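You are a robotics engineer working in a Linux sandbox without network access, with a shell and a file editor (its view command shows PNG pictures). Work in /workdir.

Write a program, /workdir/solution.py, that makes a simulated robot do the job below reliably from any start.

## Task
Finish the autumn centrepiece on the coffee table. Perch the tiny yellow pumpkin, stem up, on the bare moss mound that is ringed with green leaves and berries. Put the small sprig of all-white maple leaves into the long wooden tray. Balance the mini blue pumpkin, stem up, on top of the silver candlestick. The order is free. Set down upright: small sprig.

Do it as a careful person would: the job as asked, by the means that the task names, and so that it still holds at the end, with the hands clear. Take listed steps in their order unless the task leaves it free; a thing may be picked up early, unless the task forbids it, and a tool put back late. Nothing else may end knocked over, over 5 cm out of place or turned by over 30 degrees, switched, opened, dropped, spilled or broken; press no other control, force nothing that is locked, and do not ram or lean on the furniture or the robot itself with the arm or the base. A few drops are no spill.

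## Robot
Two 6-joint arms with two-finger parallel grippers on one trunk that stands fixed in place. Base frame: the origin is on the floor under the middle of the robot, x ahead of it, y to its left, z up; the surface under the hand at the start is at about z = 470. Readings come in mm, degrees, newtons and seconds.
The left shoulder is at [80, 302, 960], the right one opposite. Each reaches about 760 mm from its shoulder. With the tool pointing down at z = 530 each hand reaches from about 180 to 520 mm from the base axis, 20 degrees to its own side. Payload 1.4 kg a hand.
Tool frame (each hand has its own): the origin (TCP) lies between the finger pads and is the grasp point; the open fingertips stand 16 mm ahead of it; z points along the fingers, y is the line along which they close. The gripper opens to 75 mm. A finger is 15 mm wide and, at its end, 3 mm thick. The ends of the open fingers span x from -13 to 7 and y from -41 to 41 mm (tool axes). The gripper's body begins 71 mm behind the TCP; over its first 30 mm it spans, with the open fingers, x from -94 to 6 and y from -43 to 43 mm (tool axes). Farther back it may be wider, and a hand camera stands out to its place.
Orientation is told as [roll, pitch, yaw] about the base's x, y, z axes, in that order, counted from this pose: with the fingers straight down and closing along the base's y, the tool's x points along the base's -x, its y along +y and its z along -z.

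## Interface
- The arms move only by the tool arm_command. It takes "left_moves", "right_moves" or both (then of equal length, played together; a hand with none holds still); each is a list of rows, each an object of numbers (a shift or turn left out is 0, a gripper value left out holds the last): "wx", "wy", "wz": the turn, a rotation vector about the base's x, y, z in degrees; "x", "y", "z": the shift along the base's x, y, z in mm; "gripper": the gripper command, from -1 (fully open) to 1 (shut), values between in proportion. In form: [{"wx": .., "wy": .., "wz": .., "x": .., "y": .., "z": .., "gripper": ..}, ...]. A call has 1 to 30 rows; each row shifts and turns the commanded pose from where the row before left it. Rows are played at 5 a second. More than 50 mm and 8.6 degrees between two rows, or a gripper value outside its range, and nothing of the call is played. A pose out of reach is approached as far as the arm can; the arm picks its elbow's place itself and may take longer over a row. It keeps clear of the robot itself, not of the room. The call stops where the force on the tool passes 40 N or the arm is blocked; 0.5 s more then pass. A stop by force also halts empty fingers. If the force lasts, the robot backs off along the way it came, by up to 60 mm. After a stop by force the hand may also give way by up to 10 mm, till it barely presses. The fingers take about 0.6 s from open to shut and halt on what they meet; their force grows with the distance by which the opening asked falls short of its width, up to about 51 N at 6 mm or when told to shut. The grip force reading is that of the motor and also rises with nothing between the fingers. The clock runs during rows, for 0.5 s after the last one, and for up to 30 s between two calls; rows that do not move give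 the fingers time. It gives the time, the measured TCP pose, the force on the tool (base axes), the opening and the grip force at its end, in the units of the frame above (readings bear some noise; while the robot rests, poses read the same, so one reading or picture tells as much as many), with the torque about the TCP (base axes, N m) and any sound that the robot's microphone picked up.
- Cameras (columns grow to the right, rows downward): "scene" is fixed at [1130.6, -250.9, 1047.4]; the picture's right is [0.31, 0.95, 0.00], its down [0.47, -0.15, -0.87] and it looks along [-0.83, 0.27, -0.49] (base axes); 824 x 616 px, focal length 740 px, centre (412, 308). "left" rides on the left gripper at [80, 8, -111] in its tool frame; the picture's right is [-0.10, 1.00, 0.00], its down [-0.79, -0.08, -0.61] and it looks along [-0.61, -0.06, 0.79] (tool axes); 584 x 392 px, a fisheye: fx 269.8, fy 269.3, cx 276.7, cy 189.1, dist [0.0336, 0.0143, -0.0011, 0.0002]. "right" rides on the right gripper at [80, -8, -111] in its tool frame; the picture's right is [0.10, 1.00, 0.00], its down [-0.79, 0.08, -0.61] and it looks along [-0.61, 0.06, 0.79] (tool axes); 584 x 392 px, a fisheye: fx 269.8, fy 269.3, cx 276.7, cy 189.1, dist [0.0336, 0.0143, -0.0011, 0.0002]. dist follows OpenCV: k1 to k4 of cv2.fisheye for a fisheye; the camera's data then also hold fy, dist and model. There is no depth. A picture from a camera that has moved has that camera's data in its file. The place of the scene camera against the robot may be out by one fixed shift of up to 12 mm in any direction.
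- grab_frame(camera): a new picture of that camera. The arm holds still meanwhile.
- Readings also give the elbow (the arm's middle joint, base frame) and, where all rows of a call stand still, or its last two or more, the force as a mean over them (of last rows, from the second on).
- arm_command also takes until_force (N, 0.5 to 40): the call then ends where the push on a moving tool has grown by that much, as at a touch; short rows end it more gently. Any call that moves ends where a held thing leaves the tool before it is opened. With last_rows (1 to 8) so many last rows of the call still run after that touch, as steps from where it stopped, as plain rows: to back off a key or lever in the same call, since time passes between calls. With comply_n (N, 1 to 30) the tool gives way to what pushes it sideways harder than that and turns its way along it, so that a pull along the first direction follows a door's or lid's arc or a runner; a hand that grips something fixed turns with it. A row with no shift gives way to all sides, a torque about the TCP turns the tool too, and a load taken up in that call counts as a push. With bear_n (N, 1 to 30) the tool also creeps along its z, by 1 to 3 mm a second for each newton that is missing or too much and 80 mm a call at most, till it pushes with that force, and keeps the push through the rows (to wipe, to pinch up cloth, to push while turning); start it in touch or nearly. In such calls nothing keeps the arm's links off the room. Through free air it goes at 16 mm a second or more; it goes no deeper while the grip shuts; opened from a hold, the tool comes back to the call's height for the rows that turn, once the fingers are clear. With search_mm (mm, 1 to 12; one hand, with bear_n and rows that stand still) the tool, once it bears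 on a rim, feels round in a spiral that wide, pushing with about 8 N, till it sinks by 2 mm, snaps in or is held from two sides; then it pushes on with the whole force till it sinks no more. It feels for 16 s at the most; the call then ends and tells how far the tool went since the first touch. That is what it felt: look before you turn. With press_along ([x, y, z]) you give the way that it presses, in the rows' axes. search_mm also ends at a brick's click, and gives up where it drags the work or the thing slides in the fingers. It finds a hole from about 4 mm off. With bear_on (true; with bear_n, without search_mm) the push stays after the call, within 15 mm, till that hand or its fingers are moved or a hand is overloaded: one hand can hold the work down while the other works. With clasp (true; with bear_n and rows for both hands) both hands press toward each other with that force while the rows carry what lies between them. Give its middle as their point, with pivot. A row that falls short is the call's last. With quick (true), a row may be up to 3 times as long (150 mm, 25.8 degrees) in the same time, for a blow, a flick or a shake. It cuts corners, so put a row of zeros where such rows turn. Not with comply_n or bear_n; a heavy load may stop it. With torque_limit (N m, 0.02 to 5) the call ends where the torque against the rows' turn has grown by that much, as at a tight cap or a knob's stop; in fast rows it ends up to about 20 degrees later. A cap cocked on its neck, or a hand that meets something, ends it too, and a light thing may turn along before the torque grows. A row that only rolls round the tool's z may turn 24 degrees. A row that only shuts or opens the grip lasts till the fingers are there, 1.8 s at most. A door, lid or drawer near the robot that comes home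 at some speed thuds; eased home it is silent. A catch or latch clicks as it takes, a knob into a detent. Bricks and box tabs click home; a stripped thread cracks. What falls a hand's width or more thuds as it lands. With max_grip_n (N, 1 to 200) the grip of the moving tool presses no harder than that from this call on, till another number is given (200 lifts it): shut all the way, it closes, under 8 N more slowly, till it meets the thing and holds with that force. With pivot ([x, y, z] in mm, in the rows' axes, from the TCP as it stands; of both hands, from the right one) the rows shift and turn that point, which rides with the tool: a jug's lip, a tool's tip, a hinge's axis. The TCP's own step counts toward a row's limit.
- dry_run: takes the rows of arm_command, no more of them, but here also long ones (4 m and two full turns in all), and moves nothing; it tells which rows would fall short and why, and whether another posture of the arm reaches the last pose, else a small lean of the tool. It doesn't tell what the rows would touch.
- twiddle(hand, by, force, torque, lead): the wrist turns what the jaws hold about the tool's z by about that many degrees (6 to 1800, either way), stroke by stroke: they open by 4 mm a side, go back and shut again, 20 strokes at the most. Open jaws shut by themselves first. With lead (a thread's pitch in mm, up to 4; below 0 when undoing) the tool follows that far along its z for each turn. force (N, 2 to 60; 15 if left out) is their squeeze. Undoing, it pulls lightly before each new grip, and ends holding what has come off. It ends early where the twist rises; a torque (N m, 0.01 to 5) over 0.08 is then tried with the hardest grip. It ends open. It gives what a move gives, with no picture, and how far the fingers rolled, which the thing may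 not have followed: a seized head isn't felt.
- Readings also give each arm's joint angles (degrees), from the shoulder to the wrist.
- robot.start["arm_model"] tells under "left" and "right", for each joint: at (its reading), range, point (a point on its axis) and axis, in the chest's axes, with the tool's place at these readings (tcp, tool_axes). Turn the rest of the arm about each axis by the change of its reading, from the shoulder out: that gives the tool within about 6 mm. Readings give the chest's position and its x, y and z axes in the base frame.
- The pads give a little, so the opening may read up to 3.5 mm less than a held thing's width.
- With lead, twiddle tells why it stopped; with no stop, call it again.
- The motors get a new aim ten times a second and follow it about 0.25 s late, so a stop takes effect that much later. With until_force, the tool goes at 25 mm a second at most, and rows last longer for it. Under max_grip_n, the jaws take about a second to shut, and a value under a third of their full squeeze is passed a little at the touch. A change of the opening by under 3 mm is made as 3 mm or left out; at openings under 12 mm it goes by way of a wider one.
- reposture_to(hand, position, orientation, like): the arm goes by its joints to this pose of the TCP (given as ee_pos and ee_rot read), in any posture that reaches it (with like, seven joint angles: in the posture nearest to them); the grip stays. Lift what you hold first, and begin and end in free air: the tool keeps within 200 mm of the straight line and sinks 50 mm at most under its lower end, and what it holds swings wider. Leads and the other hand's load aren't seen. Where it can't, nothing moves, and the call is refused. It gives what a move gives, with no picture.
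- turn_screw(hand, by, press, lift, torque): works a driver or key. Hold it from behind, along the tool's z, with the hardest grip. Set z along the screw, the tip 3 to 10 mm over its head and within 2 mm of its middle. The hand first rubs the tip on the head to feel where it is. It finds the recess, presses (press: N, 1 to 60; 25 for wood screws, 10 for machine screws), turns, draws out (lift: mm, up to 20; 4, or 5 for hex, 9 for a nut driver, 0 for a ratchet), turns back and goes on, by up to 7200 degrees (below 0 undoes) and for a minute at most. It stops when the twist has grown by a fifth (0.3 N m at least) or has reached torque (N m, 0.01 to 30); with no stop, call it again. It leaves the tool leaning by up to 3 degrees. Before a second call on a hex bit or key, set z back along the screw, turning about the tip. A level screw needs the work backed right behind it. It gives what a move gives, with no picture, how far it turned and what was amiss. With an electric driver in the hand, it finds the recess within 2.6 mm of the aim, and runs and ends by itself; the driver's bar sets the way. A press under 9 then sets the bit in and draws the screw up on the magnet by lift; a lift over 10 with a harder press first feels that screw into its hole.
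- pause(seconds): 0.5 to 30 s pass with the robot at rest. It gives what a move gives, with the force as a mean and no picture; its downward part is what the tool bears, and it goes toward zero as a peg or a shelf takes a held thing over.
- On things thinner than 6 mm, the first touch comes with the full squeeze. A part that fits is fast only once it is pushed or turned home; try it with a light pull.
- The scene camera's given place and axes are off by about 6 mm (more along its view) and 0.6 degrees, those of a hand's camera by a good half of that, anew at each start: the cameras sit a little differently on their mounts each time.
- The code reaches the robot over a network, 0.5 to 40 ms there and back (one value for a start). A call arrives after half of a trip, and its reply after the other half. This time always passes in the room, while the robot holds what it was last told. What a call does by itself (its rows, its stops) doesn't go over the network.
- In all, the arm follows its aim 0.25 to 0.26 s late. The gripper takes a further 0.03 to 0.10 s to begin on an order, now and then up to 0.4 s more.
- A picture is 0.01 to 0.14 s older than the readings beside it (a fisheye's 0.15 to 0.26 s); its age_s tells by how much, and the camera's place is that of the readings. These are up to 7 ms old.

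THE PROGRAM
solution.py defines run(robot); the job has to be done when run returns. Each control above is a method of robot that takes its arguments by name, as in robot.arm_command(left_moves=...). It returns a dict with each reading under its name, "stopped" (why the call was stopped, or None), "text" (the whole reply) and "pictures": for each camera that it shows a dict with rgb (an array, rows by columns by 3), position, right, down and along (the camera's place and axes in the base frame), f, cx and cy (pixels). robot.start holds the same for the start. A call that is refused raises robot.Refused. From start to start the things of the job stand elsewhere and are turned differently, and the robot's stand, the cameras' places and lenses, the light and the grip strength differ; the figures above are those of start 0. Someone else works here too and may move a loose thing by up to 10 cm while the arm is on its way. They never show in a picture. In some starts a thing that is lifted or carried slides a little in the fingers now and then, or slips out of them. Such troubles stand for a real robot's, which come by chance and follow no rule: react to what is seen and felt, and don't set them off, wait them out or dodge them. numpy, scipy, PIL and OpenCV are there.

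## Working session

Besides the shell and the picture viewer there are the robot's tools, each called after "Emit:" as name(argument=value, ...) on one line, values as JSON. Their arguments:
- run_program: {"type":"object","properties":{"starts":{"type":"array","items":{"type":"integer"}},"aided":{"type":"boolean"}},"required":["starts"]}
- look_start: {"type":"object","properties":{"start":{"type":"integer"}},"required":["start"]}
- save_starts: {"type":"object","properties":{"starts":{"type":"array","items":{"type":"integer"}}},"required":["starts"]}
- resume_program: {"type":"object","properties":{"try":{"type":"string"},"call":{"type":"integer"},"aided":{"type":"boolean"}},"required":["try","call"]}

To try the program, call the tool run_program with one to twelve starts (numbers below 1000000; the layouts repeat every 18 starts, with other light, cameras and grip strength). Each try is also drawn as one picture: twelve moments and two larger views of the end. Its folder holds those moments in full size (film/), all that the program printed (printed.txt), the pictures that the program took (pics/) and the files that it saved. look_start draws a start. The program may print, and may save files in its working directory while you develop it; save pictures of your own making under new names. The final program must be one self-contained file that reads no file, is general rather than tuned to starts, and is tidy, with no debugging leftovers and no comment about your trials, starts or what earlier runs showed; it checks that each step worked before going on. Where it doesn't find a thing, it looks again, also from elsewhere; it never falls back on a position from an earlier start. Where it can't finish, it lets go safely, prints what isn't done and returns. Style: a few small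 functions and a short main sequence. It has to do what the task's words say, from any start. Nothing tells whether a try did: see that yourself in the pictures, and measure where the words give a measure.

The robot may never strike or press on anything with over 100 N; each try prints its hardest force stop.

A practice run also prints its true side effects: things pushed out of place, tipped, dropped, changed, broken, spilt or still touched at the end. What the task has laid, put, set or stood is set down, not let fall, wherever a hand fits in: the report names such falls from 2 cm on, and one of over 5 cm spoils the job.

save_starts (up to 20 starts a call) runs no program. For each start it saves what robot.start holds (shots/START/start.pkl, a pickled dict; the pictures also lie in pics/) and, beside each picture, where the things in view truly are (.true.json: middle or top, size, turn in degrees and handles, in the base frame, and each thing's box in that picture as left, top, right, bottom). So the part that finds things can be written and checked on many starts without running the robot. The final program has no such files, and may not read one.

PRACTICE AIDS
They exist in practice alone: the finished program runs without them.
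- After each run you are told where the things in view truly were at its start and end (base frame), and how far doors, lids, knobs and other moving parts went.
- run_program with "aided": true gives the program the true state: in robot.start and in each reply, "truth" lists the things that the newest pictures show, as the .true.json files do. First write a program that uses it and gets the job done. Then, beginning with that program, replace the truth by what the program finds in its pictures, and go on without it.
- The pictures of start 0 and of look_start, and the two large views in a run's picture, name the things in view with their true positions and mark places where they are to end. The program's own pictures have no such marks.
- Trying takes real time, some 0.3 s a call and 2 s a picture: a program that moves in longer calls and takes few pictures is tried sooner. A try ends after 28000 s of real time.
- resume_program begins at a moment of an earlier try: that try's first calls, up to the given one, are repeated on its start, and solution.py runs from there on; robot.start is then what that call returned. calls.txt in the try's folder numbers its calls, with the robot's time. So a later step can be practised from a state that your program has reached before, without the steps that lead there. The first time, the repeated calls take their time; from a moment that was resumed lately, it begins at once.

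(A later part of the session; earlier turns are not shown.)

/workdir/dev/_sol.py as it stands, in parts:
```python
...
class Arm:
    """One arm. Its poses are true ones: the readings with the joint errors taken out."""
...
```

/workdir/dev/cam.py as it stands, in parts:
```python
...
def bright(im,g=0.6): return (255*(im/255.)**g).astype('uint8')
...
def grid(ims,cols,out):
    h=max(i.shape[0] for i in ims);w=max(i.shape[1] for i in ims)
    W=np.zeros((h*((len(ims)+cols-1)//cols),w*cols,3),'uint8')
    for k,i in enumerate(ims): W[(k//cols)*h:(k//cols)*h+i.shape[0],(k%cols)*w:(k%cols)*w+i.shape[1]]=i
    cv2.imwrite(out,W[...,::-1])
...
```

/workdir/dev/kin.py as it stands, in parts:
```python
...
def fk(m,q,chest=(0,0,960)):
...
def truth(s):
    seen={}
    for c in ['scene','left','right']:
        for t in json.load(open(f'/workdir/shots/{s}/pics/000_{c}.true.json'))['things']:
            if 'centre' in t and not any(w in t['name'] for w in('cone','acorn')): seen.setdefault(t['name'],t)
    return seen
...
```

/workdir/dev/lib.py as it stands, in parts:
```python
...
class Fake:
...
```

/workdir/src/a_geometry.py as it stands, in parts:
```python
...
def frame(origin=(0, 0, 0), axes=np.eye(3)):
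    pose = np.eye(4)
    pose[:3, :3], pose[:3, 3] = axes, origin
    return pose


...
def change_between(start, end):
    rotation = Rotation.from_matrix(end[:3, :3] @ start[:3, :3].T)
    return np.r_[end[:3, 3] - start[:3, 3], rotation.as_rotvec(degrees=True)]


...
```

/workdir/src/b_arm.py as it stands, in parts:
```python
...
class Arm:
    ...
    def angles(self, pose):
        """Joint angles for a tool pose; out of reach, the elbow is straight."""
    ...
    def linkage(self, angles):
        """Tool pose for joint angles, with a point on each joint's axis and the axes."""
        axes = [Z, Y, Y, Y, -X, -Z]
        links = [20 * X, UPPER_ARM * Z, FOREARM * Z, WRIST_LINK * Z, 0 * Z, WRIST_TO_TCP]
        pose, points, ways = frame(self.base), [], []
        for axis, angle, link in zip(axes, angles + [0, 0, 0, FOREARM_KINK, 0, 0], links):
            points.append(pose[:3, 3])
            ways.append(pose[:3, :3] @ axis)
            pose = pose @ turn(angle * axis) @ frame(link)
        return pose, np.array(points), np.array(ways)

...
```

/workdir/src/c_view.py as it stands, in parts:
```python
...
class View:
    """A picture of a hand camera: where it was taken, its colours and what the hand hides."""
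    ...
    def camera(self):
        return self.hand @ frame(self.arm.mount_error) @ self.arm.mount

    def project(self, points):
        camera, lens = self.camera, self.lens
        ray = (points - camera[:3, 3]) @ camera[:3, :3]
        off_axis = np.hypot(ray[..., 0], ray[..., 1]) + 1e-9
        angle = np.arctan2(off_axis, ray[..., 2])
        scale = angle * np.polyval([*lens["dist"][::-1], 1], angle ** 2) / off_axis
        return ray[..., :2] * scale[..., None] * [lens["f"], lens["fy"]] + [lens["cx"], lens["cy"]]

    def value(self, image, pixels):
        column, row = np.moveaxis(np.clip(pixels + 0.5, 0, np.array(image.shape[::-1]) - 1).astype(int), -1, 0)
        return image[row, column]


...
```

```bash
cd /workdir; cat src/c_view.py src/d_calib.py; cat dev/lib.py dev/t_cal.py
```

```text
# ---------------------------------------------------------------- pictures

# log(green / red), log(green / blue) and log(brightness), all against the grey gripper
COLOURS = {
    "table": (-0.27, -0.02, -0.9), "sheen": (-0.14, -0.06, -0.2), "wood": (-0.10, 0.16, 0.2),
    "cone": (-0.26, 0.21, -0.3), "moss": (0.01, 0.28, 0.2), "pale": (-0.03, 0.02, 0.6),
    "green": (0.13, 0.11, 0.8), "blue": (0.38, -0.15, 0.2), "yellow": (-0.11, 0.55, 0.9),
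}
FINGER = np.array([[7, 0, 16], [0, 0, 16], [7, 3, 16], [7, 0, -65], [7, 25, -65], [-60, 0, -65], [-60, 25, -65]])
PALM = lattice([-94, 8], np.linspace(-65, 65, 5), [-125, -62])


def sample(image, pixels):
    return map_coordinates(image, [pixels[..., 1], pixels[..., 0]], order=1, mode="nearest")


class View:
    """A picture of a hand camera: where it was taken, its colours and what the hand hides."""

    def __init__(self, arm, picture):
        self.arm, self.lens = arm, picture
        axes = np.array([picture["right"], picture["down"], picture["along"]]).T
        self.read_pose = frame(picture["position"], axes) @ np.linalg.inv(arm.mount)
        self.jacobian = arm.jacobian(self.read_pose)
        rgb = picture["rgb"].astype(np.float32)
        grey = np.median(np.vstack([rgb[335:365, 230:340].reshape(-1, 3), rgb[300:320, 190:370].reshape(-1, 3)]), 0)
        self.rgb = cv2.GaussianBlur(rgb, (0, 0), 0.8) / grey
        self.colours = self.classify(rgb * grey.mean() / grey, grey.mean())
        self.free = self.unhidden()

    @staticmethod
    def classify(rgb, grey):
        """For each named colour, a map of how likely each pixel is to be of it."""
        red, green, blue = cv2.split(np.log(cv2.GaussianBlur(rgb, (0, 0), 1.5) + 6))
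        shade = np.dstack([green - red, green - blue, green - np.log(grey + 6)])
        misfit = np.array([np.square((shade - c) / [0.05, 0.05, 0.6]).sum(2) for c in COLOURS.values()], np.float32)
        likeness = np.exp((misfit.min(0) - misfit) / 2)
        return dict(zip(COLOURS, likeness / likeness.sum(0)))

    def unhidden(self):
        free = np.zeros(self.rgb.shape[:2], np.uint8)
        cv2.circle(free, (round(self.lens["cx"]), round(self.lens["cy"])), 295, 1, -1)
        parts = [PALM] + [(FINGER + Y * self.arm.opening / 2) * [1, side, 1] for side in (1, -1)]
        if self.arm.load:
            parts += self.arm.load.parts_in_hand()
        for part in parts:
            pixels = self.project(carried(self.hand, part))
            cv2.fillConvexPoly(free, cv2.convexHull(np.int32(pixels)), 0)
        return cv2.erode(free, np.ones((9, 9)), borderValue=0)

    @property
    def hand(self):
        return nudged(self.read_pose, self.jacobian @ self.arm.joint_errors)

    @property
    def camera(self):
        return self.hand @ frame(self.arm.mount_error) @ self.arm.mount

    def project(self, points):
        camera, lens = self.camera, self.lens
        ray = (points - camera[:3, 3]) @ camera[:3, :3]
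        off_axis = np.hypot(ray[..., 0], ray[..., 1]) + 1e-9
        angle = np.arctan2(off_axis, ray[..., 2])
        scale = angle * np.polyval([*lens["dist"][::-1], 1], angle ** 2) / off_axis
        return ray[..., :2] * scale[..., None] * [lens["f"], lens["fy"]] + [lens["cx"], lens["cy"]]

    def value(self, image, pixels):
        column, row = np.moveaxis(np.clip(pixels + 0.5, 0, np.array(image.shape[::-1]) - 1).astype(int), -1, 0)
        return image[row, column]


def colour_share(views, colours, points):
    """How much of the given colours the views show at each group of points (groups, points, 3)."""
    shown, seen = 0.0, 0.0
    for view in views:
        pixels = view.project(points)
        free = view.value(view.free, pixels)
        shown += (view.value(sum(view.colours[c] for c in colours), pixels) * free).mean(-1)
        seen += free.mean(-1)
    return shown / (seen + 0.1)


def edge_shifts(image, pixels, normals, reach):
    """How far along its normal each pixel has an edge, and how strong that is.

    A one-channel image has to fall outward there; in a colour image any step counts.
    """
    steps = np.arange(-reach - 1.5, reach + 1.6, 0.5)
    spots = pixels[:, None] + steps[:, None] * normals[:, None]
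    sideways = (normals[:, ::-1] * [1.5, -1.5])[:, None]
    profiles = np.array([sum(sample(channel, spots + k * sideways) for k in (-1, 0, 1)) / 3
                         for channel in cv2.split(image)])
    drops = profiles[..., :-6] - profiles[..., 6:]
    strength = drops[0] if len(drops) == 1 else np.linalg.norm(drops, axis=0)
    shifts = steps[3:-3]
    best = np.argmax(strength * np.exp(-0.5 * (shifts / (1.2 * reach)) ** 2), axis=1)
    return shifts[best], np.maximum(strength[np.arange(len(best)), best], 0)


def fit(outlines, start, spread, reaches, guess=None):
    """Adjust parameters until a model's outlines lie on the edges in the pictures.

    outlines(x) lists (image, mask, pixels, normals). Returns the parameters and the share
    of the visible outline that found its edge.
    """
    start, spread = np.asarray(start, float), np.asarray(spread, float)
    x = start if guess is None else guess
    for reach in reaches:
        parts = outlines(x)
        pixels, normals = (np.vstack([part[k] for part in parts]) for k in (2, 3))
        seen = np.concatenate([sample(mask, p) for _, mask, p, _ in parts]) > 0
        shifts, strength = np.hstack([edge_shifts(image, p, n, reach) for image, _, p, n in parts])
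        if seen.sum() < 8:
            return start, 0.0
        trust = seen * np.minimum(strength / (np.median(strength[seen]) + 1e-6), 1)
        slopes = np.array([((np.vstack([part[2] for part in outlines(x + step)]) - pixels) * normals).sum(1) / 0.05
                           for step in np.diag(spread * 0.05)]).T
        step = np.zeros(len(x))
        for _ in range(8):
            weighted = slopes.T * trust / (1 + ((shifts - slopes @ step) / (0.25 * reach)) ** 2)
            step = np.linalg.solve(weighted @ slopes + np.eye(len(x)), weighted @ shifts + (start - x) / spread)
        x = x + step * spread
    return x, np.mean(abs(shifts - slopes @ step)[seen] < 1.5)


def traced(view, image, points, outward, mask=None):
    """One entry for fit: an outline in space as it lies in a view."""
    pixels = view.project(points)
    ahead = unit(points - view.camera[:3, 3])
    along = view.project(points + np.cross(ahead, outward)) - pixels
    return image, view.free if mask is None else mask, pixels, unit(along[:, ::-1] * [1, -1])


def traced_edge(view, image, start, end, outward, count, mask=None):
    """The same for a straight edge; outward tells roughly which side is outside."""
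    points = np.linspace(start, end, 2 * count + 1)[1::2]
    across = unit(np.cross(points - view.camera[:3, 3], end - start))
    return traced(view, image, points, across * np.sign(across @ outward)[:, None], mask)


# ---------------------------------------------------------------- calibration

TRAY_HALF, TRAY_RIM, TRAY_FLOOR = np.array([105.0, 350.0, 0.0]), 45.0, 8.0
FINGER_EDGES = [((1.0, 37.5, 13.5), (-35.0, 37.5, -29.0), (0, -1, 0)),
                ((7.0, 40.0, 11.0), (7.0, 45.0, -16.0), (0, 1, 0)),
                ((7.0, 45.0, -16.0), (7.0, 59.0, -50.0), (0, 1, 0))]


def calibrate_mount(arm, views):
    """Find how the camera sits on the hand from the open fingers, the grey shapes in all views."""
    stack = np.array([view.rgb for view in views])
    fingers = -(abs(np.diff(stack, axis=3)).sum(3).mean(0) + 0.5 * stack[..., 1].std(0))
    view, everywhere = views[0], np.ones(fingers.shape)

    def outlines(shift):
        arm.mount_error, hand = shift, view.hand
        return [traced_edge(view, fingers, *carried(hand, np.array([a, b]) * mirror), hand[:3, :3] @ (mirror * out),
                            12, everywhere)
                for a, b, out in FINGER_EDGES for mirror in (np.ones(3), np.array([1, -1, 1]))]

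    arm.mount_error, match = fit(outlines, np.zeros(3), [3, 3, 3], (16, 12, 8, 5, 3, 3))
    return match


def tray_pose(x):
    return frame(x[:3]) @ turn(x[3] * Z)


def find_tray(views, table_height):
    """Rough place of the tray (x, y, z, yaw): a wood-coloured oblong with no wood round it."""
    border = np.vstack([lattice([-1, 1], np.linspace(-1, 1, 9), [0]), lattice([-0.5, 0, 0.5], [-1, 1], [0])])
    places = lattice(np.arange(350, 800, 12), np.arange(-400, 400, 12), [table_height])
    best = (0, None)
    for yaw in range(-20, 21, 5):
        inner, outer = (places[:, None] + carried(turn(yaw * Z), border * (TRAY_HALF + margin) + 25 * Z)
                        for margin in (-22, 28))
        score = colour_share(views, ["wood", "cone"], inner) - colour_share(views, ["wood", "cone"], outer)
        if score.max() > best[0]:
            best = (score.max(), np.r_[places[score.argmax()], yaw])
    return best[1] if best[0] > 0.3 else None


def tray_outline(view, image, tray):
    """The tray's outline: the foot of the walls that face the camera, the top of the others."""
    eye = carried(np.linalg.inv(tray), view.camera[:3, 3])
    parts = []
    for out, along, count in [(X, Y, 36), (-X, Y, 36), (Y, X, 12), (-Y, X, 12)]:
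        facing = (eye - out * TRAY_HALF) @ out > 0
        middle = out * TRAY_HALF + (0 if facing else TRAY_RIM) * Z
        ends = carried(tray, [middle - along * TRAY_HALF, middle + along * TRAY_HALF])
        parts.append(traced_edge(view, image, *ends, tray[:3, :3] @ (out + (-Z if facing else Z)), count))
    return parts


def calibrate_joints(arms, views, rough_tray):
    """Fit the tray's place and both arms' joint errors to the tray's outline in all views."""
    def outlines(x):
        for arm, errors in zip(arms, x[4:].reshape(-1, 6)):
            arm.joint_errors = errors
        return [part for view, image in zip(views, images) for part in tray_outline(view, image, tray_pose(x))]

    start, spread = np.r_[rough_tray, np.zeros(12)], [50, 50, 1, 5] + 2 * [0.3, 0.5, 0.5, 1.5, 1.5, 1.5]
    images = [cv2.GaussianBlur(1 - view.colours["table"] - view.colours["sheen"], (0, 0), 3) for view in views]
    rough, _ = fit(outlines, start, spread, (30, 24, 16, 10))
    images = [view.rgb @ np.float32([-0.3, 1.6, -1.0]) for view in views]
    x, match = fit(outlines, start, spread, (6, 4, 3, 3), rough)
    outlines(x)
    return tray_pose(x), match


import glob,pickle,sys,time
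src=''.join(open(f).read() for f in sorted(glob.glob('/workdir/src/*.py')))
open('/workdir/dev/_sol.py','w').write(src)
from _sol import *
import _sol
from cam import bright,draw,grid
np.set_printoptions(precision=1,suppress=True,linewidth=200)
class Fake:
    def __init__(s,start): s.start=start
def dots(im,uv,col=(255,0,0),r=1):
    for u in uv:
        if np.isfinite(u).all() and abs(u).max()<3000: cv2.circle(im,tuple(np.round(u*16).astype(int)),int(r*16),col,-1,cv2.LINE_AA,4)
from lib import *
from kin import truth
ims=[]
for s in (1,7,12):
    st=pickle.load(open(f'shots/{s}/start.pkl','rb'));rb=Fake(st);arms=[Arm(rb,'left'),Arm(rb,'right')]
    a=arms[0];assert distance(a.linkage(a.angles(a.pose))[0],a.pose)<.01,a.linkage(a.angles(a.pose))[0]
    L=pickle.load(open(f'runs/003_start{s}/log.pkl','rb'));views=[]
    for a in arms:
        V=[View(a,st['pictures'][a.side])]+[View(a,l[4]['pictures'][a.side]) for l in L if l[0]=='pic' and l[1]==a.side][:4]
        m=calibrate_mount(a,V);print(a.side,a.mount_error,round(m,2));views+=V
    t=time.time();rough=find_tray([views[0],views[5]],470);t1=time.time()
    tray,m=calibrate_joints(arms,views,rough);T=truth(s)
    print(rough,tray[:3,3],np.array(T['moss mound with leaves and berries']['centre'][:2])+[2,-284],round(m,2),arms[0].joint_errors,arms[1].joint_errors,t1-t,time.time()-t1)
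    for v in views[1:2]+views[7:9]:
        im=bright(v.lens['rgb']);im[v.free==0]//=2
        for p in tray_outline(v,None,tray): dots(im,p[2]);dots(im,p[2]+4*p[3],(0,255,0),.5)
        for n,z in(('mini pumpkin',494),('tiny yellow pumpkin',490)): dots(im,v.project(ring(25,z)+[*T[n]['centre'][:2],0]))
        for a,b,o in FINGER_EDGES:
            for m in(1,-1): draw(im,v.project(carried(v.hand,np.linspace(a,b,5)*[1,m,1])),(0,255,255))
        ims.append(im)
grid(ims,3,'pics/m.png')
```

```bash
cd /workdir; cat dev/kin.py dev/base.py dev/cam.py dev/truepose.py dev/ex3.py; python -c "
import pickle
st=pickle.load(open('shots/0/start.pkl','rb'))
import pprint
pprint.pprint(st['arm_model']['left'])
print({k:(v if k!='rgb' else v.shape) for k,v in st['pictures']['left'].items()})
"
```

```text
import numpy as np, pickle, json
from scipy.spatial.transform import Rotation as Rot
R0=np.diag([-1.,1,-1])
def rot(rpy): return Rot.from_euler('xyz',rpy,degrees=True).as_matrix()@R0
def rpy(R): return Rot.from_matrix(R@R0).as_euler('xyz',degrees=True)
def fk(m,q,chest=(0,0,960)):
    R=np.eye(3); t=np.zeros(3); pts=[];ax=[]
    for p,a,q0,qi in zip(m['point'],m['axis'],m['at'],q):
        p=np.array(p);a=np.array(a)
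        pts.append(R@p+t+chest); ax.append(R@a)
        if not a.any(): continue
        Ri=Rot.from_rotvec(a/np.linalg.norm(a)*np.radians(qi-q0)).as_matrix()
        t=R@(p-Ri@p)+t; R=R@Ri
    return R@np.array(m['tcp'])+t+chest, R@np.array(m['tool_axes']).T, np.array(pts), np.array(ax)
def truth(s):
    seen={}
    for c in ['scene','left','right']:
        for t in json.load(open(f'/workdir/shots/{s}/pics/000_{c}.true.json'))['things']:
            if 'centre' in t and not any(w in t['name'] for w in('cone','acorn')): seen.setdefault(t['name'],t)
    return seen
if __name__=='__main__':
  np.set_printoptions(precision=2,suppress=True)
  for s in (0,5,9):
    d=pickle.load(open(f'shots/{s}/start.pkl','rb'))
    for h in ('left','right'):
        m=d['arm_model'][h]
        p,R,pts,ax=fk(m,[0,0,0,90,90,90,0])
        print(s,h,p,R.ravel());
        if s==0: print(pts);print(ax)
import pickle
import numpy as np
from scipy.spatial.transform import Rotation as Rot
np.set_printoptions(precision=1,suppress=True,linewidth=200)
R0=np.diag([-1.,1,-1])
def rot(rpy): return Rot.from_euler('xyz',rpy,degrees=True).as_matrix()@R0
def rpy(R): return Rot.from_matrix(R@R0).as_euler('xyz',degrees=True)
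def aim(yaw,tilt): return Rot.from_euler('ZY',[yaw,-tilt],degrees=True).as_matrix()@R0
LOG=[]
class Arm:
    def __init__(s,robot,h):
        s.robot=robot;s.h=h;s.r=robot.start
        s.cp=s.p;s.cR=s.R
    @property
    def p(s): return np.array(s.r[s.h+'_ee_pos'])
    @property
    def R(s): return rot(s.r[s.h+'_ee_rot'])
    def rows(s,rows,**kw):
        s.r=s.robot.arm_command(**{s.h+'_moves':rows},**kw)
        LOG.append(('move',s.h,rows,kw,s.r))
        return s.r
    def go(s,p,R,step=35,turn=7,hold=1,frm='meas',grip=None,**kw):
        p=np.array(p,float)
        p0,Rs=(s.p,s.R) if frm=='meas' else (s.cp,s.cR)
        d=p-p0;w=Rot.from_matrix(R@Rs.T).as_rotvec(degrees=True)
        n=max(1,int(np.ceil(max(np.linalg.norm(d)/step,np.linalg.norm(w)/turn))))
        row=dict(zip(['x','y','z','wx','wy','wz'],map(float,np.r_[d,w]/n)))
        if grip is not None: row['gripper']=grip
        rows=[row]*n+[{}]*hold
        for i in range(0,len(rows),30): s.rows(rows[i:i+30],**kw)
        s.cp=p;s.cR=R
        h=s.h
        note(h,'t',s.r['time'],'to',p,rpy(R),'err',s.p-p,Rot.from_matrix(s.R@R.T).as_rotvec(degrees=True),'F',s.r[h+'_ft_force'],'w',s.r[h+'_width'],s.r['stopped'])
    def pic(s,cam=None,tag=''):
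        r=s.robot.grab_frame(camera=cam or s.h)
        LOG.append(('pic',cam or s.h,tag,s.r,r))
        return r
def save():
    pickle.dump(LOG,open('log.pkl','wb'))
def ik(h,p,R):
    base=np.array([60,300 if h=='left' else -300,960.])
    I=p-R@[44,0,166.3]-base
    a=np.arctan2(I[1],I[0]);M=Rot.from_euler('z',-a).as_matrix()@R
    z=M[:,2];side=np.arcsin(z[1]);tilt=np.arctan2(z[0],-z[2])
    r=np.hypot(I[0],I[1])-20-74*np.sin(tilt);hh=I[2]+74*np.cos(tilt)
    D=np.hypot(r,hh)
    if D>516: return None,D
    bend=np.arccos((D*D-264**2-252.2**2)/(2*264*252.2))
    q2=np.arctan2(r,hh)-np.arctan2(252.2*np.sin(bend),264+252.2*np.cos(bend))
    q4=bend+np.radians(13.76);q5=np.pi-tilt-q2-q4
    fw=np.array([np.cos(tilt),0,np.sin(tilt)])
    q7=np.arctan2(M[:,1]@fw,-M[:,0]@fw)
    return np.degrees([a,q2,q4,q5,side,q7]),D
def note(*a):
    print(*a,file=open('notes.txt','a'))
def thing(r,name):
    return [t for t in r['truth'] if t['name']==name][0]
import numpy as np, cv2, pickle
from scipy.spatial.transform import Rotation as Rot
np.set_printoptions(precision=1,suppress=True,linewidth=200)
def axes(p): return np.array([p['right'],p['down'],p['along']],float)
def proj(p,X,A=None,C=None):
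    A=axes(p) if A is None else A; C=p['position'] if C is None else C
    v=(np.asarray(X,float)-C)@A.T
    if 'dist' not in p: return v[...,:2]/v[...,2:]*p['f']+[p['cx'],p['cy']]
    r=np.hypot(v[...,0],v[...,1])+1e-9; th=np.arctan2(r,v[...,2]); k=p['dist']
    d=th*(1+k[0]*th**2+k[1]*th**4+k[2]*th**6+k[3]*th**8)
    return v[...,:2]*(d/r)[...,None]*[p['f'],p['fy']]+[p['cx'],p['cy']]
def rect(c,sx,sy,z,n=40):
    t=np.linspace(-1,1,n);o=np.ones(n)
    P=np.vstack([np.c_[t,o],np.c_[o,-t],np.c_[-t,-o],np.c_[-o,t]])*[sx/2,sy/2]+c[:2]
    return np.c_[P,np.full(len(P),z)]
def circ(c,r,z,n=40):
    a=np.linspace(0,2*np.pi,n);return np.c_[c[0]+r*np.cos(a),c[1]+r*np.sin(a),np.full(n,z)]
def bright(im,g=0.6): return (255*(im/255.)**g).astype('uint8')
def draw(im,uv,col=(255,0,0),s=1):
    cv2.polylines(im,[np.round(((uv+.5)*s-.5)*16).astype(np.int32)],False,col,1,cv2.LINE_AA,4)
def grid(ims,cols,out):
    h=max(i.shape[0] for i in ims);w=max(i.shape[1] for i in ims)
    W=np.zeros((h*((len(ims)+cols-1)//cols),w*cols,3),'uint8')
    for k,i in enumerate(ims): W[(k//cols)*h:(k//cols)*h+i.shape[0],(k%cols)*w:(k%cols)*w+i.shape[1]]=i
    cv2.imwrite(out,W[...,::-1])
def ray(p,uv):
    m=(np.atleast_2d(uv)-[p['cx'],p['cy']])/[p['f'],p['fy']];d=np.hypot(*m.T);th=d.copy();k=p['dist']
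    for _ in range(20): th=d/(1+k[0]*th**2+k[1]*th**4+k[2]*th**6+k[3]*th**8)
    return np.c_[m*(np.sin(th)/d)[:,None],np.cos(th)]
from cam import *
from kin import rot
import itertools
from scipy.optimize import least_squares
from scipy.ndimage import map_coordinates
def tray_edges(tc,C,n=(12,36)):
    out=[];nn=[]
    for ax,half,oh,m in ((0,105,350,n[1]),(1,350,105,n[0])):
        for sg in (-1,1):
            P=np.zeros((m,3));P[:,ax]=tc[ax]+sg*half;P[:,1-ax]=tc[1-ax]+np.linspace(-oh+8,oh-8,m)
            outside=(C[ax]-tc[ax])*sg>half
            P[:,2]=470 if outside else 515
            t=np.zeros((m,3));t[:,1-ax]=1
            o=np.zeros((m,3));o[:,ax]=sg
            if outside:o[:,2]=-1
            out.append(P);nn.append(np.stack([t,o],1))
    return np.vstack(out),np.vstack(nn)
def ell(c,r,C,n=16):
    r=np.array(r,float);d=(C-c)/r;D=np.linalg.norm(d);d/=D
    u=np.cross(d,[1,.1,0]);u/=np.linalg.norm(u);v=np.cross(d,u);a=np.arange(n)*2*np.pi/n
    o=np.outer(np.cos(a),u)+np.outer(np.sin(a),v);t=np.outer(-np.sin(a),u)+np.outer(np.cos(a),v)
    return c+(d/D+o*np.sqrt(1-1/D**2))*r,np.stack([t*r,o*r],1)/r.mean()
def ring(c,r,n=16):
    a=np.arange(n)*2*np.pi/n;o=np.c_[np.cos(a),np.sin(a),0*a]
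    return c+r*o,np.stack([np.c_[-np.sin(a),np.cos(a),0*a],o],1)
def gripmask(uv):
    return uv[...,1]<np.interp(uv[...,0],[90,190,222,223,335,336,365,480],[300,140,140,270,270,135,135,280])
def pose(p,x,tcp):
    D=Rot.from_rotvec(x[3:],degrees=True).as_matrix()
    return axes(p)@D.T, tcp+D@(p['position']-tcp)+x[:3]
CONES=[(-80,-44),(-79,29),(-69,-85),(-69,200),(-70,313),(-61,-305),(-66,-185),(-66,70),(74,-190),(74,210),(75,317)]
def model(T,tc,C):
    M=[(*tray_edges(tc,C),0,1)]
    t3=np.r_[tc,0]
    if 'mini pumpkin' in T: M.append((*ell(np.array(T['mini pumpkin']['centre'])+[0,0,-6],[28,28,25],C),1,.7))
    if 'tiny yellow pumpkin' in T: M.append((*ell(np.array(T['tiny yellow pumpkin']['centre'])+[0,0,-4],[25,25,22],C),2,.7))
    M.append((*ell(t3+[-12,-10,531],[58,58,55],C,24),3,.4))
    M.append((*ell(t3+[-2,-133,559],[36,36,37],C),1,.4))
    if 'candlestick' in T: M.append((*ring(np.array(T['candlestick']['centre'])+[0,0,-68],45),3,.7))
    for c in CONES: M.append((*ell(t3+[*c,498],[16,16,20],C,8),4,.25))
    return np.vstack([m[0] for m in M]),np.vstack([m[1] for m in M]),np.concatenate([[m[2]]*len(m[0]) for m in M]),np.concatenate([[m[3]]*len(m[0]) for m in M])
def chans(im,s):
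    l=np.log(cv2.GaussianBlur(im.astype('float32'),(0,0),s)+8);R,G,B=l[...,0],l[...,1],l[...,2]
    return np.array([(G-B)+.5*(G-R)+.15*G,G-R,G-B,G*.5,R-G])
def normals(p,P,N,A,C):
    uv=proj(p,P,A,C);t=proj(p,P+N[:,0],A,C)-uv;o=proj(p,P+N[:,1],A,C)-uv
    n=np.c_[t[:,1],-t[:,0]];n/=np.linalg.norm(n,axis=1)[:,None]+1e-9;n*=np.sign((n*o).sum(1))[:,None]
    ok=gripmask(uv)&(uv[:,1]>4)&(np.hypot(uv[:,0]-277,uv[:,1]-189)<290)&(uv[:,0]>4)
    return uv,n,ok
def samp(W,k,q): return map_coordinates(W,[np.broadcast_to(k,q.shape[:-1]),q[...,1],q[...,0]],order=1,mode='nearest')
def fit(p,T,tcp,tc):
    W=chans(p['rgb'],3);P,N,K,w=model(T,tc,p['position']);best=(-1,0)
    for a in itertools.product(np.arange(-9,9.1,1.5),np.arange(-12,12.1,1.5),np.arange(-6,6.1,2)):
        x=np.r_[0,0,0,a];A,C=pose(p,x,tcp);uv,n,ok=normals(p,P,N,A,C)
        sc=(np.clip(samp(W,K,uv-5*n)-samp(W,K,uv+5*n),-.1,.25)*ok).sum()
        if sc>best[0]:best=(sc,x)
    x=best[1];W=chans(p['rgb'],1)
    for rng in (10,7,5,4,3):
        A,C=pose(p,x,tcp);P,N,K,w=model(T,tc,C);uv,n,ok=normals(p,P,N,A,C)
        t=np.c_[-n[:,1],n[:,0]];s=np.arange(-rng-2,rng+2.1,.5);pr=0
        for k in (-1.5,0,1.5): pr=pr+samp(W,K[:,None],uv[:,None]+s[None,:,None]*n[:,None]+k*t[:,None])/3
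        g=pr[:,:-8]-pr[:,8:];j=g.argmax(1);ok&=g.max(1)>.1
        q=uv+s[4:-4][j][:,None]*n
        def re(x):
            A,C=pose(p,x,tcp);return np.r_[((proj(p,P[ok],A,C)-q[ok])*n[ok]).sum(1)*w[ok],x[:3]/30,x[3:]/20]
        r=least_squares(re,x,loss='cauchy',f_scale=rng/4);x=r.x
    cov=np.linalg.inv(r.jac.T@r.jac)
    return x,cov,q[ok],uv
def traypos(truth):
    for t in truth:
        if t['name']=='centre tray': return np.array(t['top'][:2])
        if t['name']=='centrepiece tray': return np.array(t['centre'][:2])
if __name__=='__main__':
    import sys
    L=pickle.load(open(sys.argv[1]+'/log.pkl','rb'))
    P=[l for l in L if l[0]=='pic' and l[1]!='scene']
    al=sum([l[4]['truth'] for l in P],[]);tc=traypos(al);T={t['name']:t for t in al if 'centre' in t}
    ims=[];res=[]
    for l in P:
        h=l[1];p=l[4]['pictures'][h];tcp=np.array(l[3][h+'_ee_pos'])
        x,cov,q,uv=fit(p,T,tcp,tc);sd=np.sqrt(np.diag(cov))
        res.append((h,l[3][h+'_joint angles'],x,cov,tcp,l[3][h+'_ee_rot']))
        print(h[0],tcp.round(),np.delete(np.round(l[3][h+'_joint angles']),2),'d',x[:3],'w',x[3:],'sd',sd[:3].max().round(1),sd[3:].max().round(1),len(q))
        im=bright(p['rgb']);A,C=pose(p,x,tcp)
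        draw(im,proj(p,circ(tc+[4,276],28,547),A,C))
        for u in uv: cv2.circle(im,tuple(np.round(u).astype(int)),1,(255,0,0),-1)
        ims.append(im)
    pickle.dump(res,open(sys.argv[1]+'/poses.pkl','wb'))
    grid([ims[i] for i in np.linspace(0,len(ims)-1,6).astype(int)],3,'pics/m.png')
def run(robot):
    t=thing(robot.start,'white leaf pick');s=np.array(t['centre']);yaw=t['yaw']
    L=Arm(robot,'left');Rr=Arm(robot,'right')
    try:
        Rr.go([250,-480,820],aim(0,0),frm='cmd')
        for y,tilt,back,z in [(0,0,0,760),(0,-15,-40,640),(0,10,20,630),(0,30,50,640),(-35,20,40,630),(-70,20,40,630),(-100,25,40,630),(-130,20,40,630),(-70,-10,-30,640),(30,20,40,630),(60,20,40,630),(40,-10,-30,640),(0,0,0,700)]:
            R=aim(y,tilt);p=np.r_[s[:2]-back*np.array([np.cos(np.radians(y)),np.sin(np.radians(y))]),z]
            q,D=ik('left',p,R);note(q,D)
            L.go(p,R,frm='cmd');t=thing(L.pic(),'white leaf pick');s=np.array(t['centre']);yaw=t['yaw']
        ex=np.array([np.cos(np.radians(yaw)),np.sin(np.radians(yaw)),0]);ey=np.array([-ex[1],ex[0],0])
        R=aim(0,0)
        for off,z in [(-30,60),(5,50),(5,30)]:
            L.go(s+ex*off+ey*60+[0,0,130],R,frm='cmd',grip=1)
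            L.go(s+ex*off+ey*60+[0,0,z],R,frm='cmd')
            L.go(s+ex*off-ey*30+[0,0,z],R,frm='cmd',step=6)
            t=thing(L.pic('scene'),'white leaf pick');note(t);L.pic()
            L.go(s+ex*off-ey*30+[0,0,130],R,frm='cmd');s=np.array(t['centre'])
    finally: save()
{'at': [-4.57, 31.54, 0.0, 97.48, 50.1, 89.77, -5.14],
 'axis': [[0.0, 0.0, -1.0],
          [-0.0797, 0.9968, 0.0],
          [0.0, 0.0, 0.0],
          [-0.0797, 0.9968, 0.0],
          [-0.0797, 0.9968, 0.0],
          [0.9967, 0.0797, 0.0153],
          [-0.0156, 0.0028, 0.9999]],
 'point': [[60.0, 300.0, -40.9],
           [79.9, 301.6, 0.0],
           [79.9, 301.6, 0.0],
           [217.6, 312.6, 225.0],
           [445.0, 330.8, 117.4],
           [485.5, 334.0, 44.0],
           [446.7, 330.8, 8.1]],
 'range': [[-148.0, 173.0],
           [-88.0, 118.0],
           [0.0, 0.0],
           [2.0, 175.0],
           [-88.0, 88.0],
           [2.0, 178.0],
           [-118.0, 118.0]],
 'slides': [False, False, False, False, False, False, False],
 'tcp': [404.7, 330.8, -123.6],
 'tool_axes': [[-0.9998, 0.0099, -0.0156],
               [0.0099, 0.9999, -0.0027],
               [0.0156, -0.0028, -0.9999]]}
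{'position': array([322.9, 339.4, 946.5]), 'right': array([ 1.075e-01,  9.942e-01, -4.000e-04]), 'down': array([ 0.7759, -0.0836,  0.6253]), 'along': array([ 0.6217, -0.0675, -0.7803]), 'f': 269.8, 'cx': 276.7, 'cy': 189.1, 'fy': 269.3, 'dist': array([ 0.0336,  0.0143, -0.0011,  0.0002]), 'model': 'fisheye', 'age_s': 0.181, 'rgb': (392, 584, 3)}
```

View /workdir/start0/pics/000_scene.png

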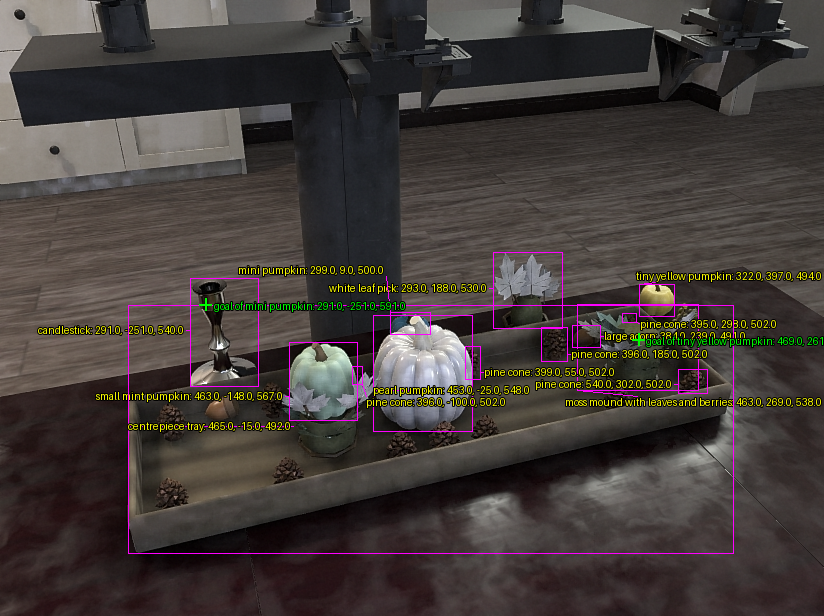

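```bash
cd /workdir; cat > dev/t.py <<'E'
from lib import *
from kin import fk
st=pickle.load(open('shots/0/start.pkl','rb'));a=Arm(Fake(st),'left');m=st['arm_model']['left']
for q in ([10,30,0,90,20,70,35],[-30,60,0,70,-20,110,-55]):
    p,R,_,_=fk(m,q);P=frame(p,R);an=a.angles(P);print(q,an, change_between(P,a.linkage(an)[0]))
E
python dev/t.py
```

```text
[10, 30, 0, 90, 20, 70, 35] [-10.   30.   76.2  20.  -20.  -35. ] [ 19.2  44.8 -13.2  37.5 -30.9 -50.4]
[-30, 60, 0, 70, -20, 110, -55] [ 30.   60.   56.2 -20.   20.   55. ] [ 53.9 -47.1  -8.4 -65.3 -81.1  35.4]
```

```bash
cd /workdir; sed -i 's/axes = \[Z, Y, Y, Y, -X, -Z\]/axes = [Z, Y, Y, Y, -X, Z]/' src/b_arm.py; python dev/t.py; python dev/t_cal.py
```

```text
[10, 30, 0, 90, 20, 70, 35] [-10.   30.   76.2  20.  -20.  -35. ] [-0. -0.  0.  0.  0.  0.]
[-30, 60, 0, 70, -20, 110, -55] [ 30.   60.   56.2 -20.   20.   55. ] [-0. -0. -0.  0. -0.  0.]
left [-8. -3.  3.] 0.97
right [-2.8  0.7 -7.4] 0.97
[578  -4 470   0] [580.9 -19.7 469.3] [581. -12.] 0.71 [-0.6  0.4  0.3 -2.7 -1.   1.3] [-0.1  0.   0.3  0.  -1.3 -2.3] 0.2438490390777588 1.5733649730682373
left [-4.2  1.8 -1.4] 0.99
right [-5.4 -0.4 -4.9] 0.85
[602  20 470   0] [632.3  27.3 470.4] [631.  24.] 0.86 [ 0.6  0.2  0.  -0.9  0.7 -2.8] [ 0.4 -0.8  1.  -2.4 -0.3  2.1] 0.20325708389282227 1.5622012615203857
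left [-3.4  2.9 -2.7] 0.96
right [ 0.5 -0.1 -4.8] 0.94
[ 554 -160  470    0] [535.2 -59.1 469.6] [548. -65.] 0.8 [ 0.2  1.  -0.4  2.9  1.5  1.7] [ 0.7 -0.8  1.1 -0.3  0.1  1.1] 0.19163155555725098 1.4699170589447021
```

View /workdir/pics/m.png

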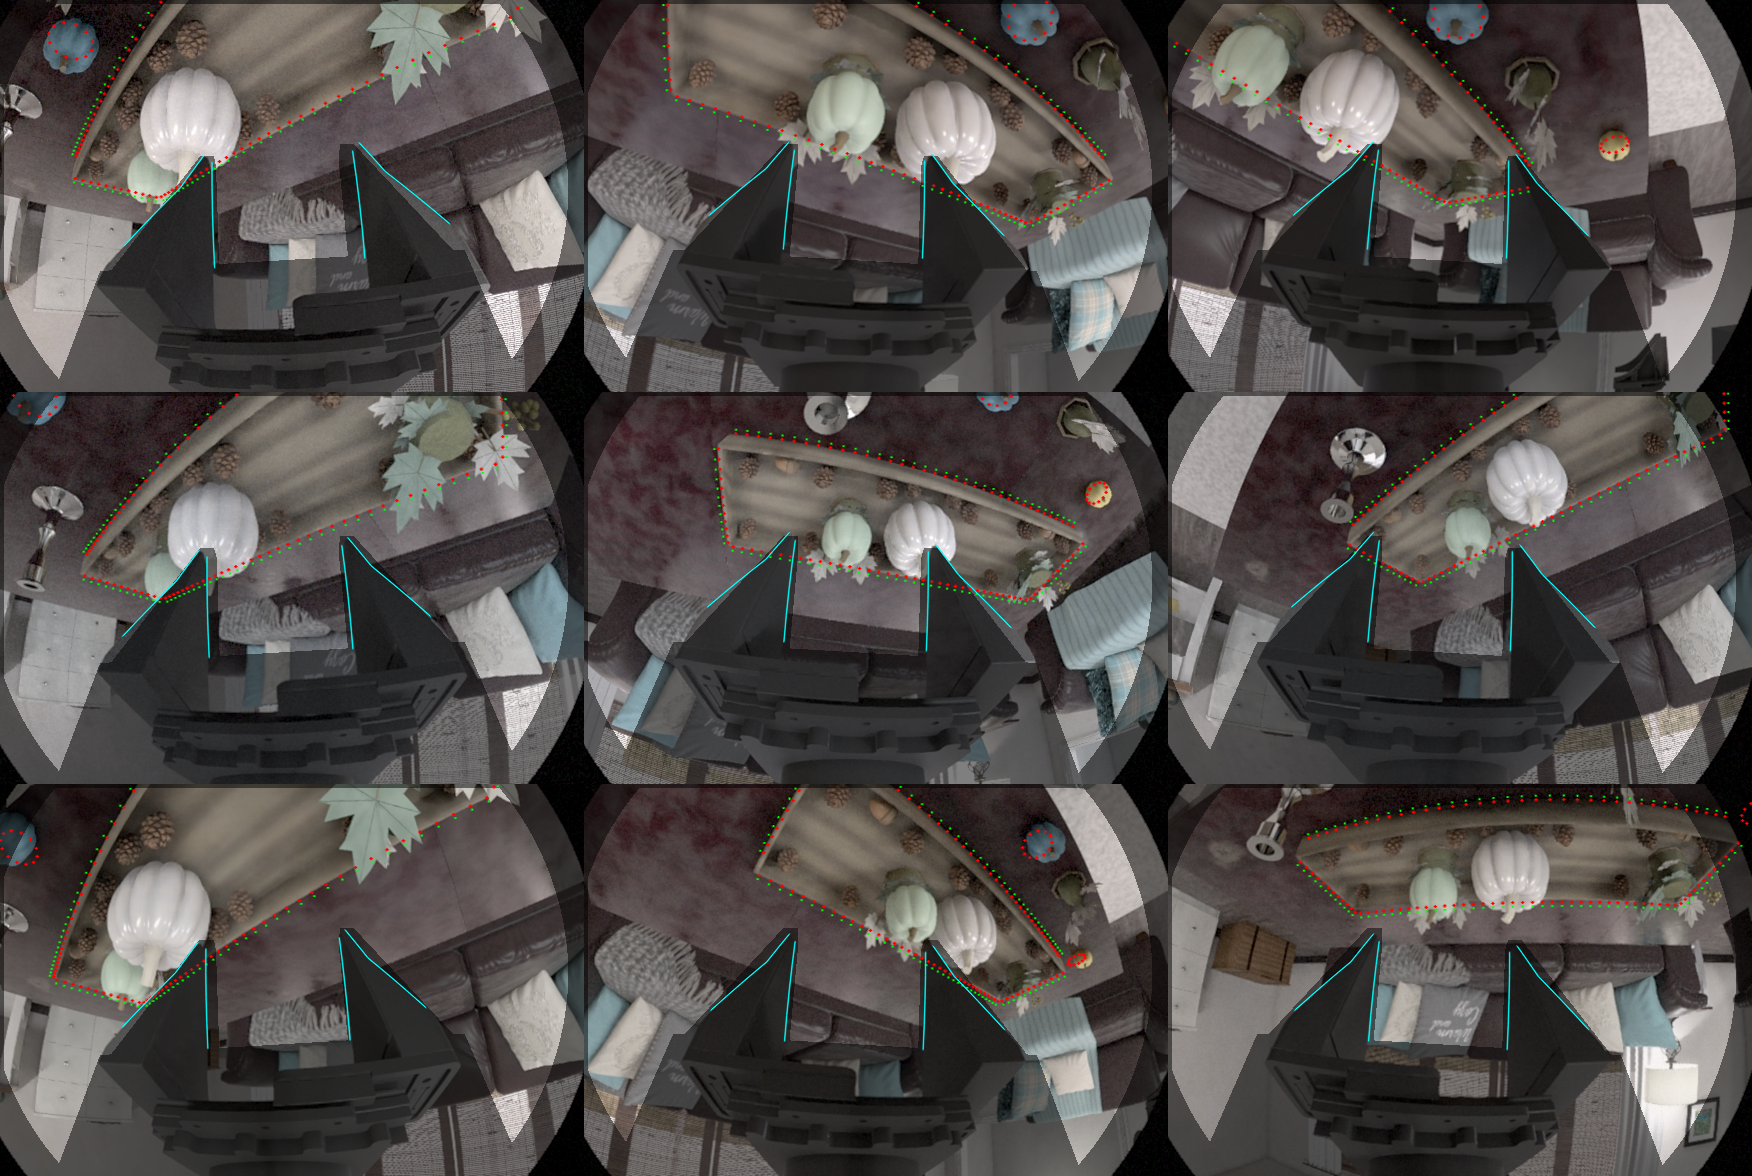

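```bash
cd /workdir; cat dev/ex2.py; cat dev/errfit.py
```

```text
def run(robot):
    T={t['name']:t for t in robot.start['truth']}
    tc=np.array(T['moss mound with leaves and berries']['centre'][:2])+[2,-284]
    rng=np.random.default_rng(3)
    A={h:Arm(robot,h) for h in('left','right')}
    try:
        for h,o,sg in(('left','right',1),('right','left',-1)):
            A[o].go([250,-sg*480,820],aim(0,0),frm='cmd')
            a=A[h];n=0
            while n<18:
                tilt=rng.choice([-20,-10,0,0,10,20,30,40]);yaw=rng.uniform(-70,70);R=aim(yaw,tilt)
                p=np.array([rng.uniform(250,600),tc[1]+sg*rng.uniform(-80,320),rng.uniform(650,800)])
                q,D=ik(h,p,R)
                if q is None or D>505 or D<230 or abs(q[3])>75 or abs(q[5])>100 or sg*p[1]<-120: continue
                c=p+R@[80,0,-111];look=R@[-.27,0,.96];hit=c+look*(490-c[2])/look[2]
                if abs(hit[0]-tc[0])>110 or abs(hit[1]-tc[1])>300 or c[2]<690: continue
                a.go(p,R,frm='cmd');a.pic();n+=1
    finally: save()
from cam import *
from kin import *
import sys
def basis(m,h,q):
    p,R,pts,ax=fk(m,q);J=[0,1,3,4,5,6]
    cols=[np.r_[np.cross(ax[j],p-pts[j])*np.pi/180,ax[j]] for j in J]
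    # gravity torques
    ms=[(.5*(pts[1]+pts[3]),1.2,1),(pts[3]*.5+pts[4]*.5,1.0,3),(pts[4]*.6+pts[6]*.4,.6,4),(pts[6]+R@[10,0,40],.7,6)]
    tau=[sum(np.cross((c-pts[j])/1000,[0,0,-9.8*w])@ax[j] for c,w,k in ms if k>=j) for j in J]
    cam=p+R@[80,0,-111]
    mount=[np.r_[R[:,i],0,0,0] for i in range(3)]+[np.r_[np.cross(R[:,i],p-cam)*np.pi/180,R[:,i]] for i in range(3)]
    return np.array(cols).T,np.array(tau),np.array(mount).T
if __name__=='__main__':
 for s in (1,7,12):
  res=pickle.load(open(f'runs/003_start{s}/poses.pkl','rb'))
  M=pickle.load(open(f'shots/{s}/start.pkl','rb'))['arm_model']
  for h in('left','right'):
    rr=[r for r in res if r[0]==h];B=[basis(M[h],h,r[1]) for r in rr]
    A=[np.c_[b[0],(b[0]*b[1])[:,1:5],b[2]] for b in B]
    pri=np.r_[[3]*6,[.3,.5,1,1],[4]*3,[.4]*3]
    Wt=[np.linalg.cholesky(np.linalg.inv(r[3]+np.diag([1]*3+[.04]*3))).T for r in rr];w=np.ones(len(rr))
    for it in range(10):
        x=np.linalg.lstsq(np.vstack([wi*W@a for wi,W,a in zip(w,Wt,A)]+[np.diag(1/pri)]),np.concatenate([wi*W@r[2] for wi,W,r in zip(w,Wt,rr)]+[0*pri]),rcond=None)[0]
        e=np.array([np.linalg.norm(W@(a@x-r[2])) for W,a,r in zip(Wt,A,rr)]);w=1/np.sqrt(1+(e/3)**2)
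    np.set_printoptions(precision=2)
    print(s,h,'off',x[:6],'sag',x[6:10],'mount',x[10:])
    np.set_printoptions(precision=1)
    E=np.array([r[2]-a@x for a,r in zip(A,rr)]);print('   chi',e,'\n   med',np.median(abs(E),0))
```

```bash
cd /workdir; cat > dev/t.py <<'E'
from kin import *
np.set_printoptions(precision=0,suppress=True,linewidth=200)
for s in range(18):
    T=truth(s);T2=truth(s+18)
    for k in T2: T.setdefault(k,T2[k])
    g=lambda n: np.array(T[n]['centre'][:2]) if n in T else None
    st=pickle.load(open(f'shots/{s}/start.pkl','rb'))
    print(s,'tray',g('moss mound with leaves and berries')+[2,-284],'mound',g('moss mound with leaves and berries')+[6,-8],'Y',g('tiny yellow pumpkin'),'B',g('mini pumpkin'),'C',g('candlestick'),'S',g('white leaf pick'),T['white leaf pick']['yaw'],np.array(st['left_ee_pos']),np.array(st['right_ee_pos']),st['chest position'])
E
python dev/t.py
```

```text
0 tray [465. -15.] mound [469. 261.] Y [322. 397.] B [299.   9.] C [ 291. -251.] S [293. 188.] 100.0 [405. 331. 836.] [334. -14. 830.] [0.2, 0.2, 960.0]
1 tray [581. -12.] mound [585. 264.] Y [307. 287.] B [411. -27.] C [ 347. -208.] S [388. 111.] -97.0 [367. 222. 795.] [388. -67. 828.] [0.0, -0.0, 960.0]
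2 tray [ 581. -176.] mound [585. 100.] Y [456. 236.] B [ 422. -177.] C [ 332. -339.] S [358. -64.] -35.0 [390.  63. 812.] [ 428. -292.  792.] [0.1, 0.0, 960.2]
3 tray [581. 117.] mound [585. 393.] Y [429. 395.] B [285.  33.] C [399.  51.] S [341. 257.] 8.0 [266. 332. 875.] [274.  10. 852.] [-0.1, 0.0, 960.1]
4 tray [617. -65.] mound [621. 211.] Y [396. 319.] B [384. -27.] C [ 409. -269.] S [421. 130.] 140.0 [442. 303. 830.] [ 375. -120.  809.] [0.1, 0.1, 959.9]
5 tray [ 531. -252.] mound [535.  24.] Y [ 356. -103.] B [ 294. -264.] C [ 302. -459.] S [ 252. -124.] 0.0 [336. -10. 796.] [ 285. -334.  785.] [0.1, 0.0, 960.0]
6 tray [ 636. -115.] mound [640. 161.] Y [366. 237.] B [456. -82.] C [ 333. -184.] S [337.  71.] 116.0 [391. 157. 869.] [ 359. -168.  789.] [0.0, -0.0, 959.9]
7 tray [631.  24.] mound [635. 300.] Y [429. 336.] B [362.  38.] C [ 433. -166.] S [338. 189.] 86.0 [379. 270. 783.] [386. -78. 834.] [0.1, 0.1, 960.0]
8 tray [ 531. -255.] mound [535.  21.] Y [365. 165.] B [ 369. -263.] C [ 247. -286.] S [ 346. -132.] -106.0 [332.  52. 812.] [ 382. -375.  827.] [-0.2, -0.1, 960.0]
9 tray [681. -66.] mound [685. 210.] Y [383. 289.] B [408.  32.] C [ 388. -247.] S [416. 172.] 92.0 [360. 249. 859.] [ 379. -109.  882.] [0.0, -0.0, 960.1]
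10 tray [614. -65.] mound [618. 211.] Y [359. 284.] B [ 345. -105.] C [ 351. -283.] S [335. 149.] 75.0 [338. 207. 813.] [ 378. -112.  865.] [0.1, -0.1, 960.2]
11 tray [531. 149.] mound [535. 425.] Y [256. 435.] B [301. 167.] C [298. -43.] S [296. 324.] -16.0 [276. 345. 842.] [270.  29. 816.] [-0.0, 0.2, 960.0]
12 tray [548. -65.] mound [552. 211.] Y [390. 307.] B [ 337. -103.] C [ 327. -321.] S [344.  37.] -156.0 [357. 173. 844.] [ 434. -204.  792.] [-0.1, 0.1, 960.0]
13 tray [618. -15.] mound [622. 261.] Y [383. 394.] B [333. -90.] C [ 410. -220.] S [367.  41.] 53.0 [412. 248. 806.] [ 377. -117.  881.] [0.1, -0.0, 960.1]
14 tray [ 581. -264.] mound [585.  12.] Y [268.  26.] B [ 299. -287.] C [ 345. -427.] S [ 326. -161.] 42.0 [272. -30. 825.] [ 382. -354.  859.] [-0.1, 0.0, 960.1]
15 tray [631.  11.] mound [635. 287.] Y [333. 208.] B [ 453. -110.] C [ 412. -214.] S [438. 255.] -80.0 [434. 279. 868.] [382. -99. 842.] [0.2, -0.0, 959.9]
16 tray [531. 130.] mound [535. 406.] Y [245. 372.] B [353. 173.] C [237.  25.] S [344. 351.] 78.0 [295. 362. 856.] [268.  44. 880.] [-0.0, -0.0, 960.0]
17 tray [581. 112.] mound [585. 388.] Y [297. 446.] B [277. 132.] C [297.  16.] S [329. 314.] 7.0 [273. 321. 884.] [273.   1. 869.] [-0.1, 0.1, 960.2]
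```

```bash
cd /workdir; cat > dev/t.py <<'E'
from lib import *
from kin import truth
ims=[]
for s in (1,7,12):
    st=pickle.load(open(f'shots/{s}/start.pkl','rb'));rb=Fake(st);arms={h:Arm(rb,h) for h in('left','right')}
    L=pickle.load(open(f'runs/003_start{s}/log.pkl','rb'));T=truth(s)
    V=[View(arms[l[1]],l[4]['pictures'][l[1]]) for l in L if l[0]=='pic']
    for n in('candlestick','mini pumpkin','tiny yellow pumpkin'):
        c=np.array(T[n]['centre']);C=[]
        for v in V:
            u=v.project(c);d=np.linalg.norm(v.camera[:3,3]-c)
            if 45<u[1]<300 and 70<u[0]<500 and v.value(v.free,u): C.append((d,v,u))
        C.sort(key=lambda t:t[0])
        for d,v,u in (C+C+C)[:4 if n=='candlestick' else 2]:
            r=int(270*(85 if n=='candlestick' else 50)/d);im=cv2.getRectSubPix(bright(v.lens['rgb']),(2*r,2*r),tuple(u))
            ims.append(cv2.resize(im,(220,220),interpolation=cv2.INTER_CUBIC))
grid(ims,8,'pics/m.png')
E
python dev/t.py
```

```text
(no output)
```

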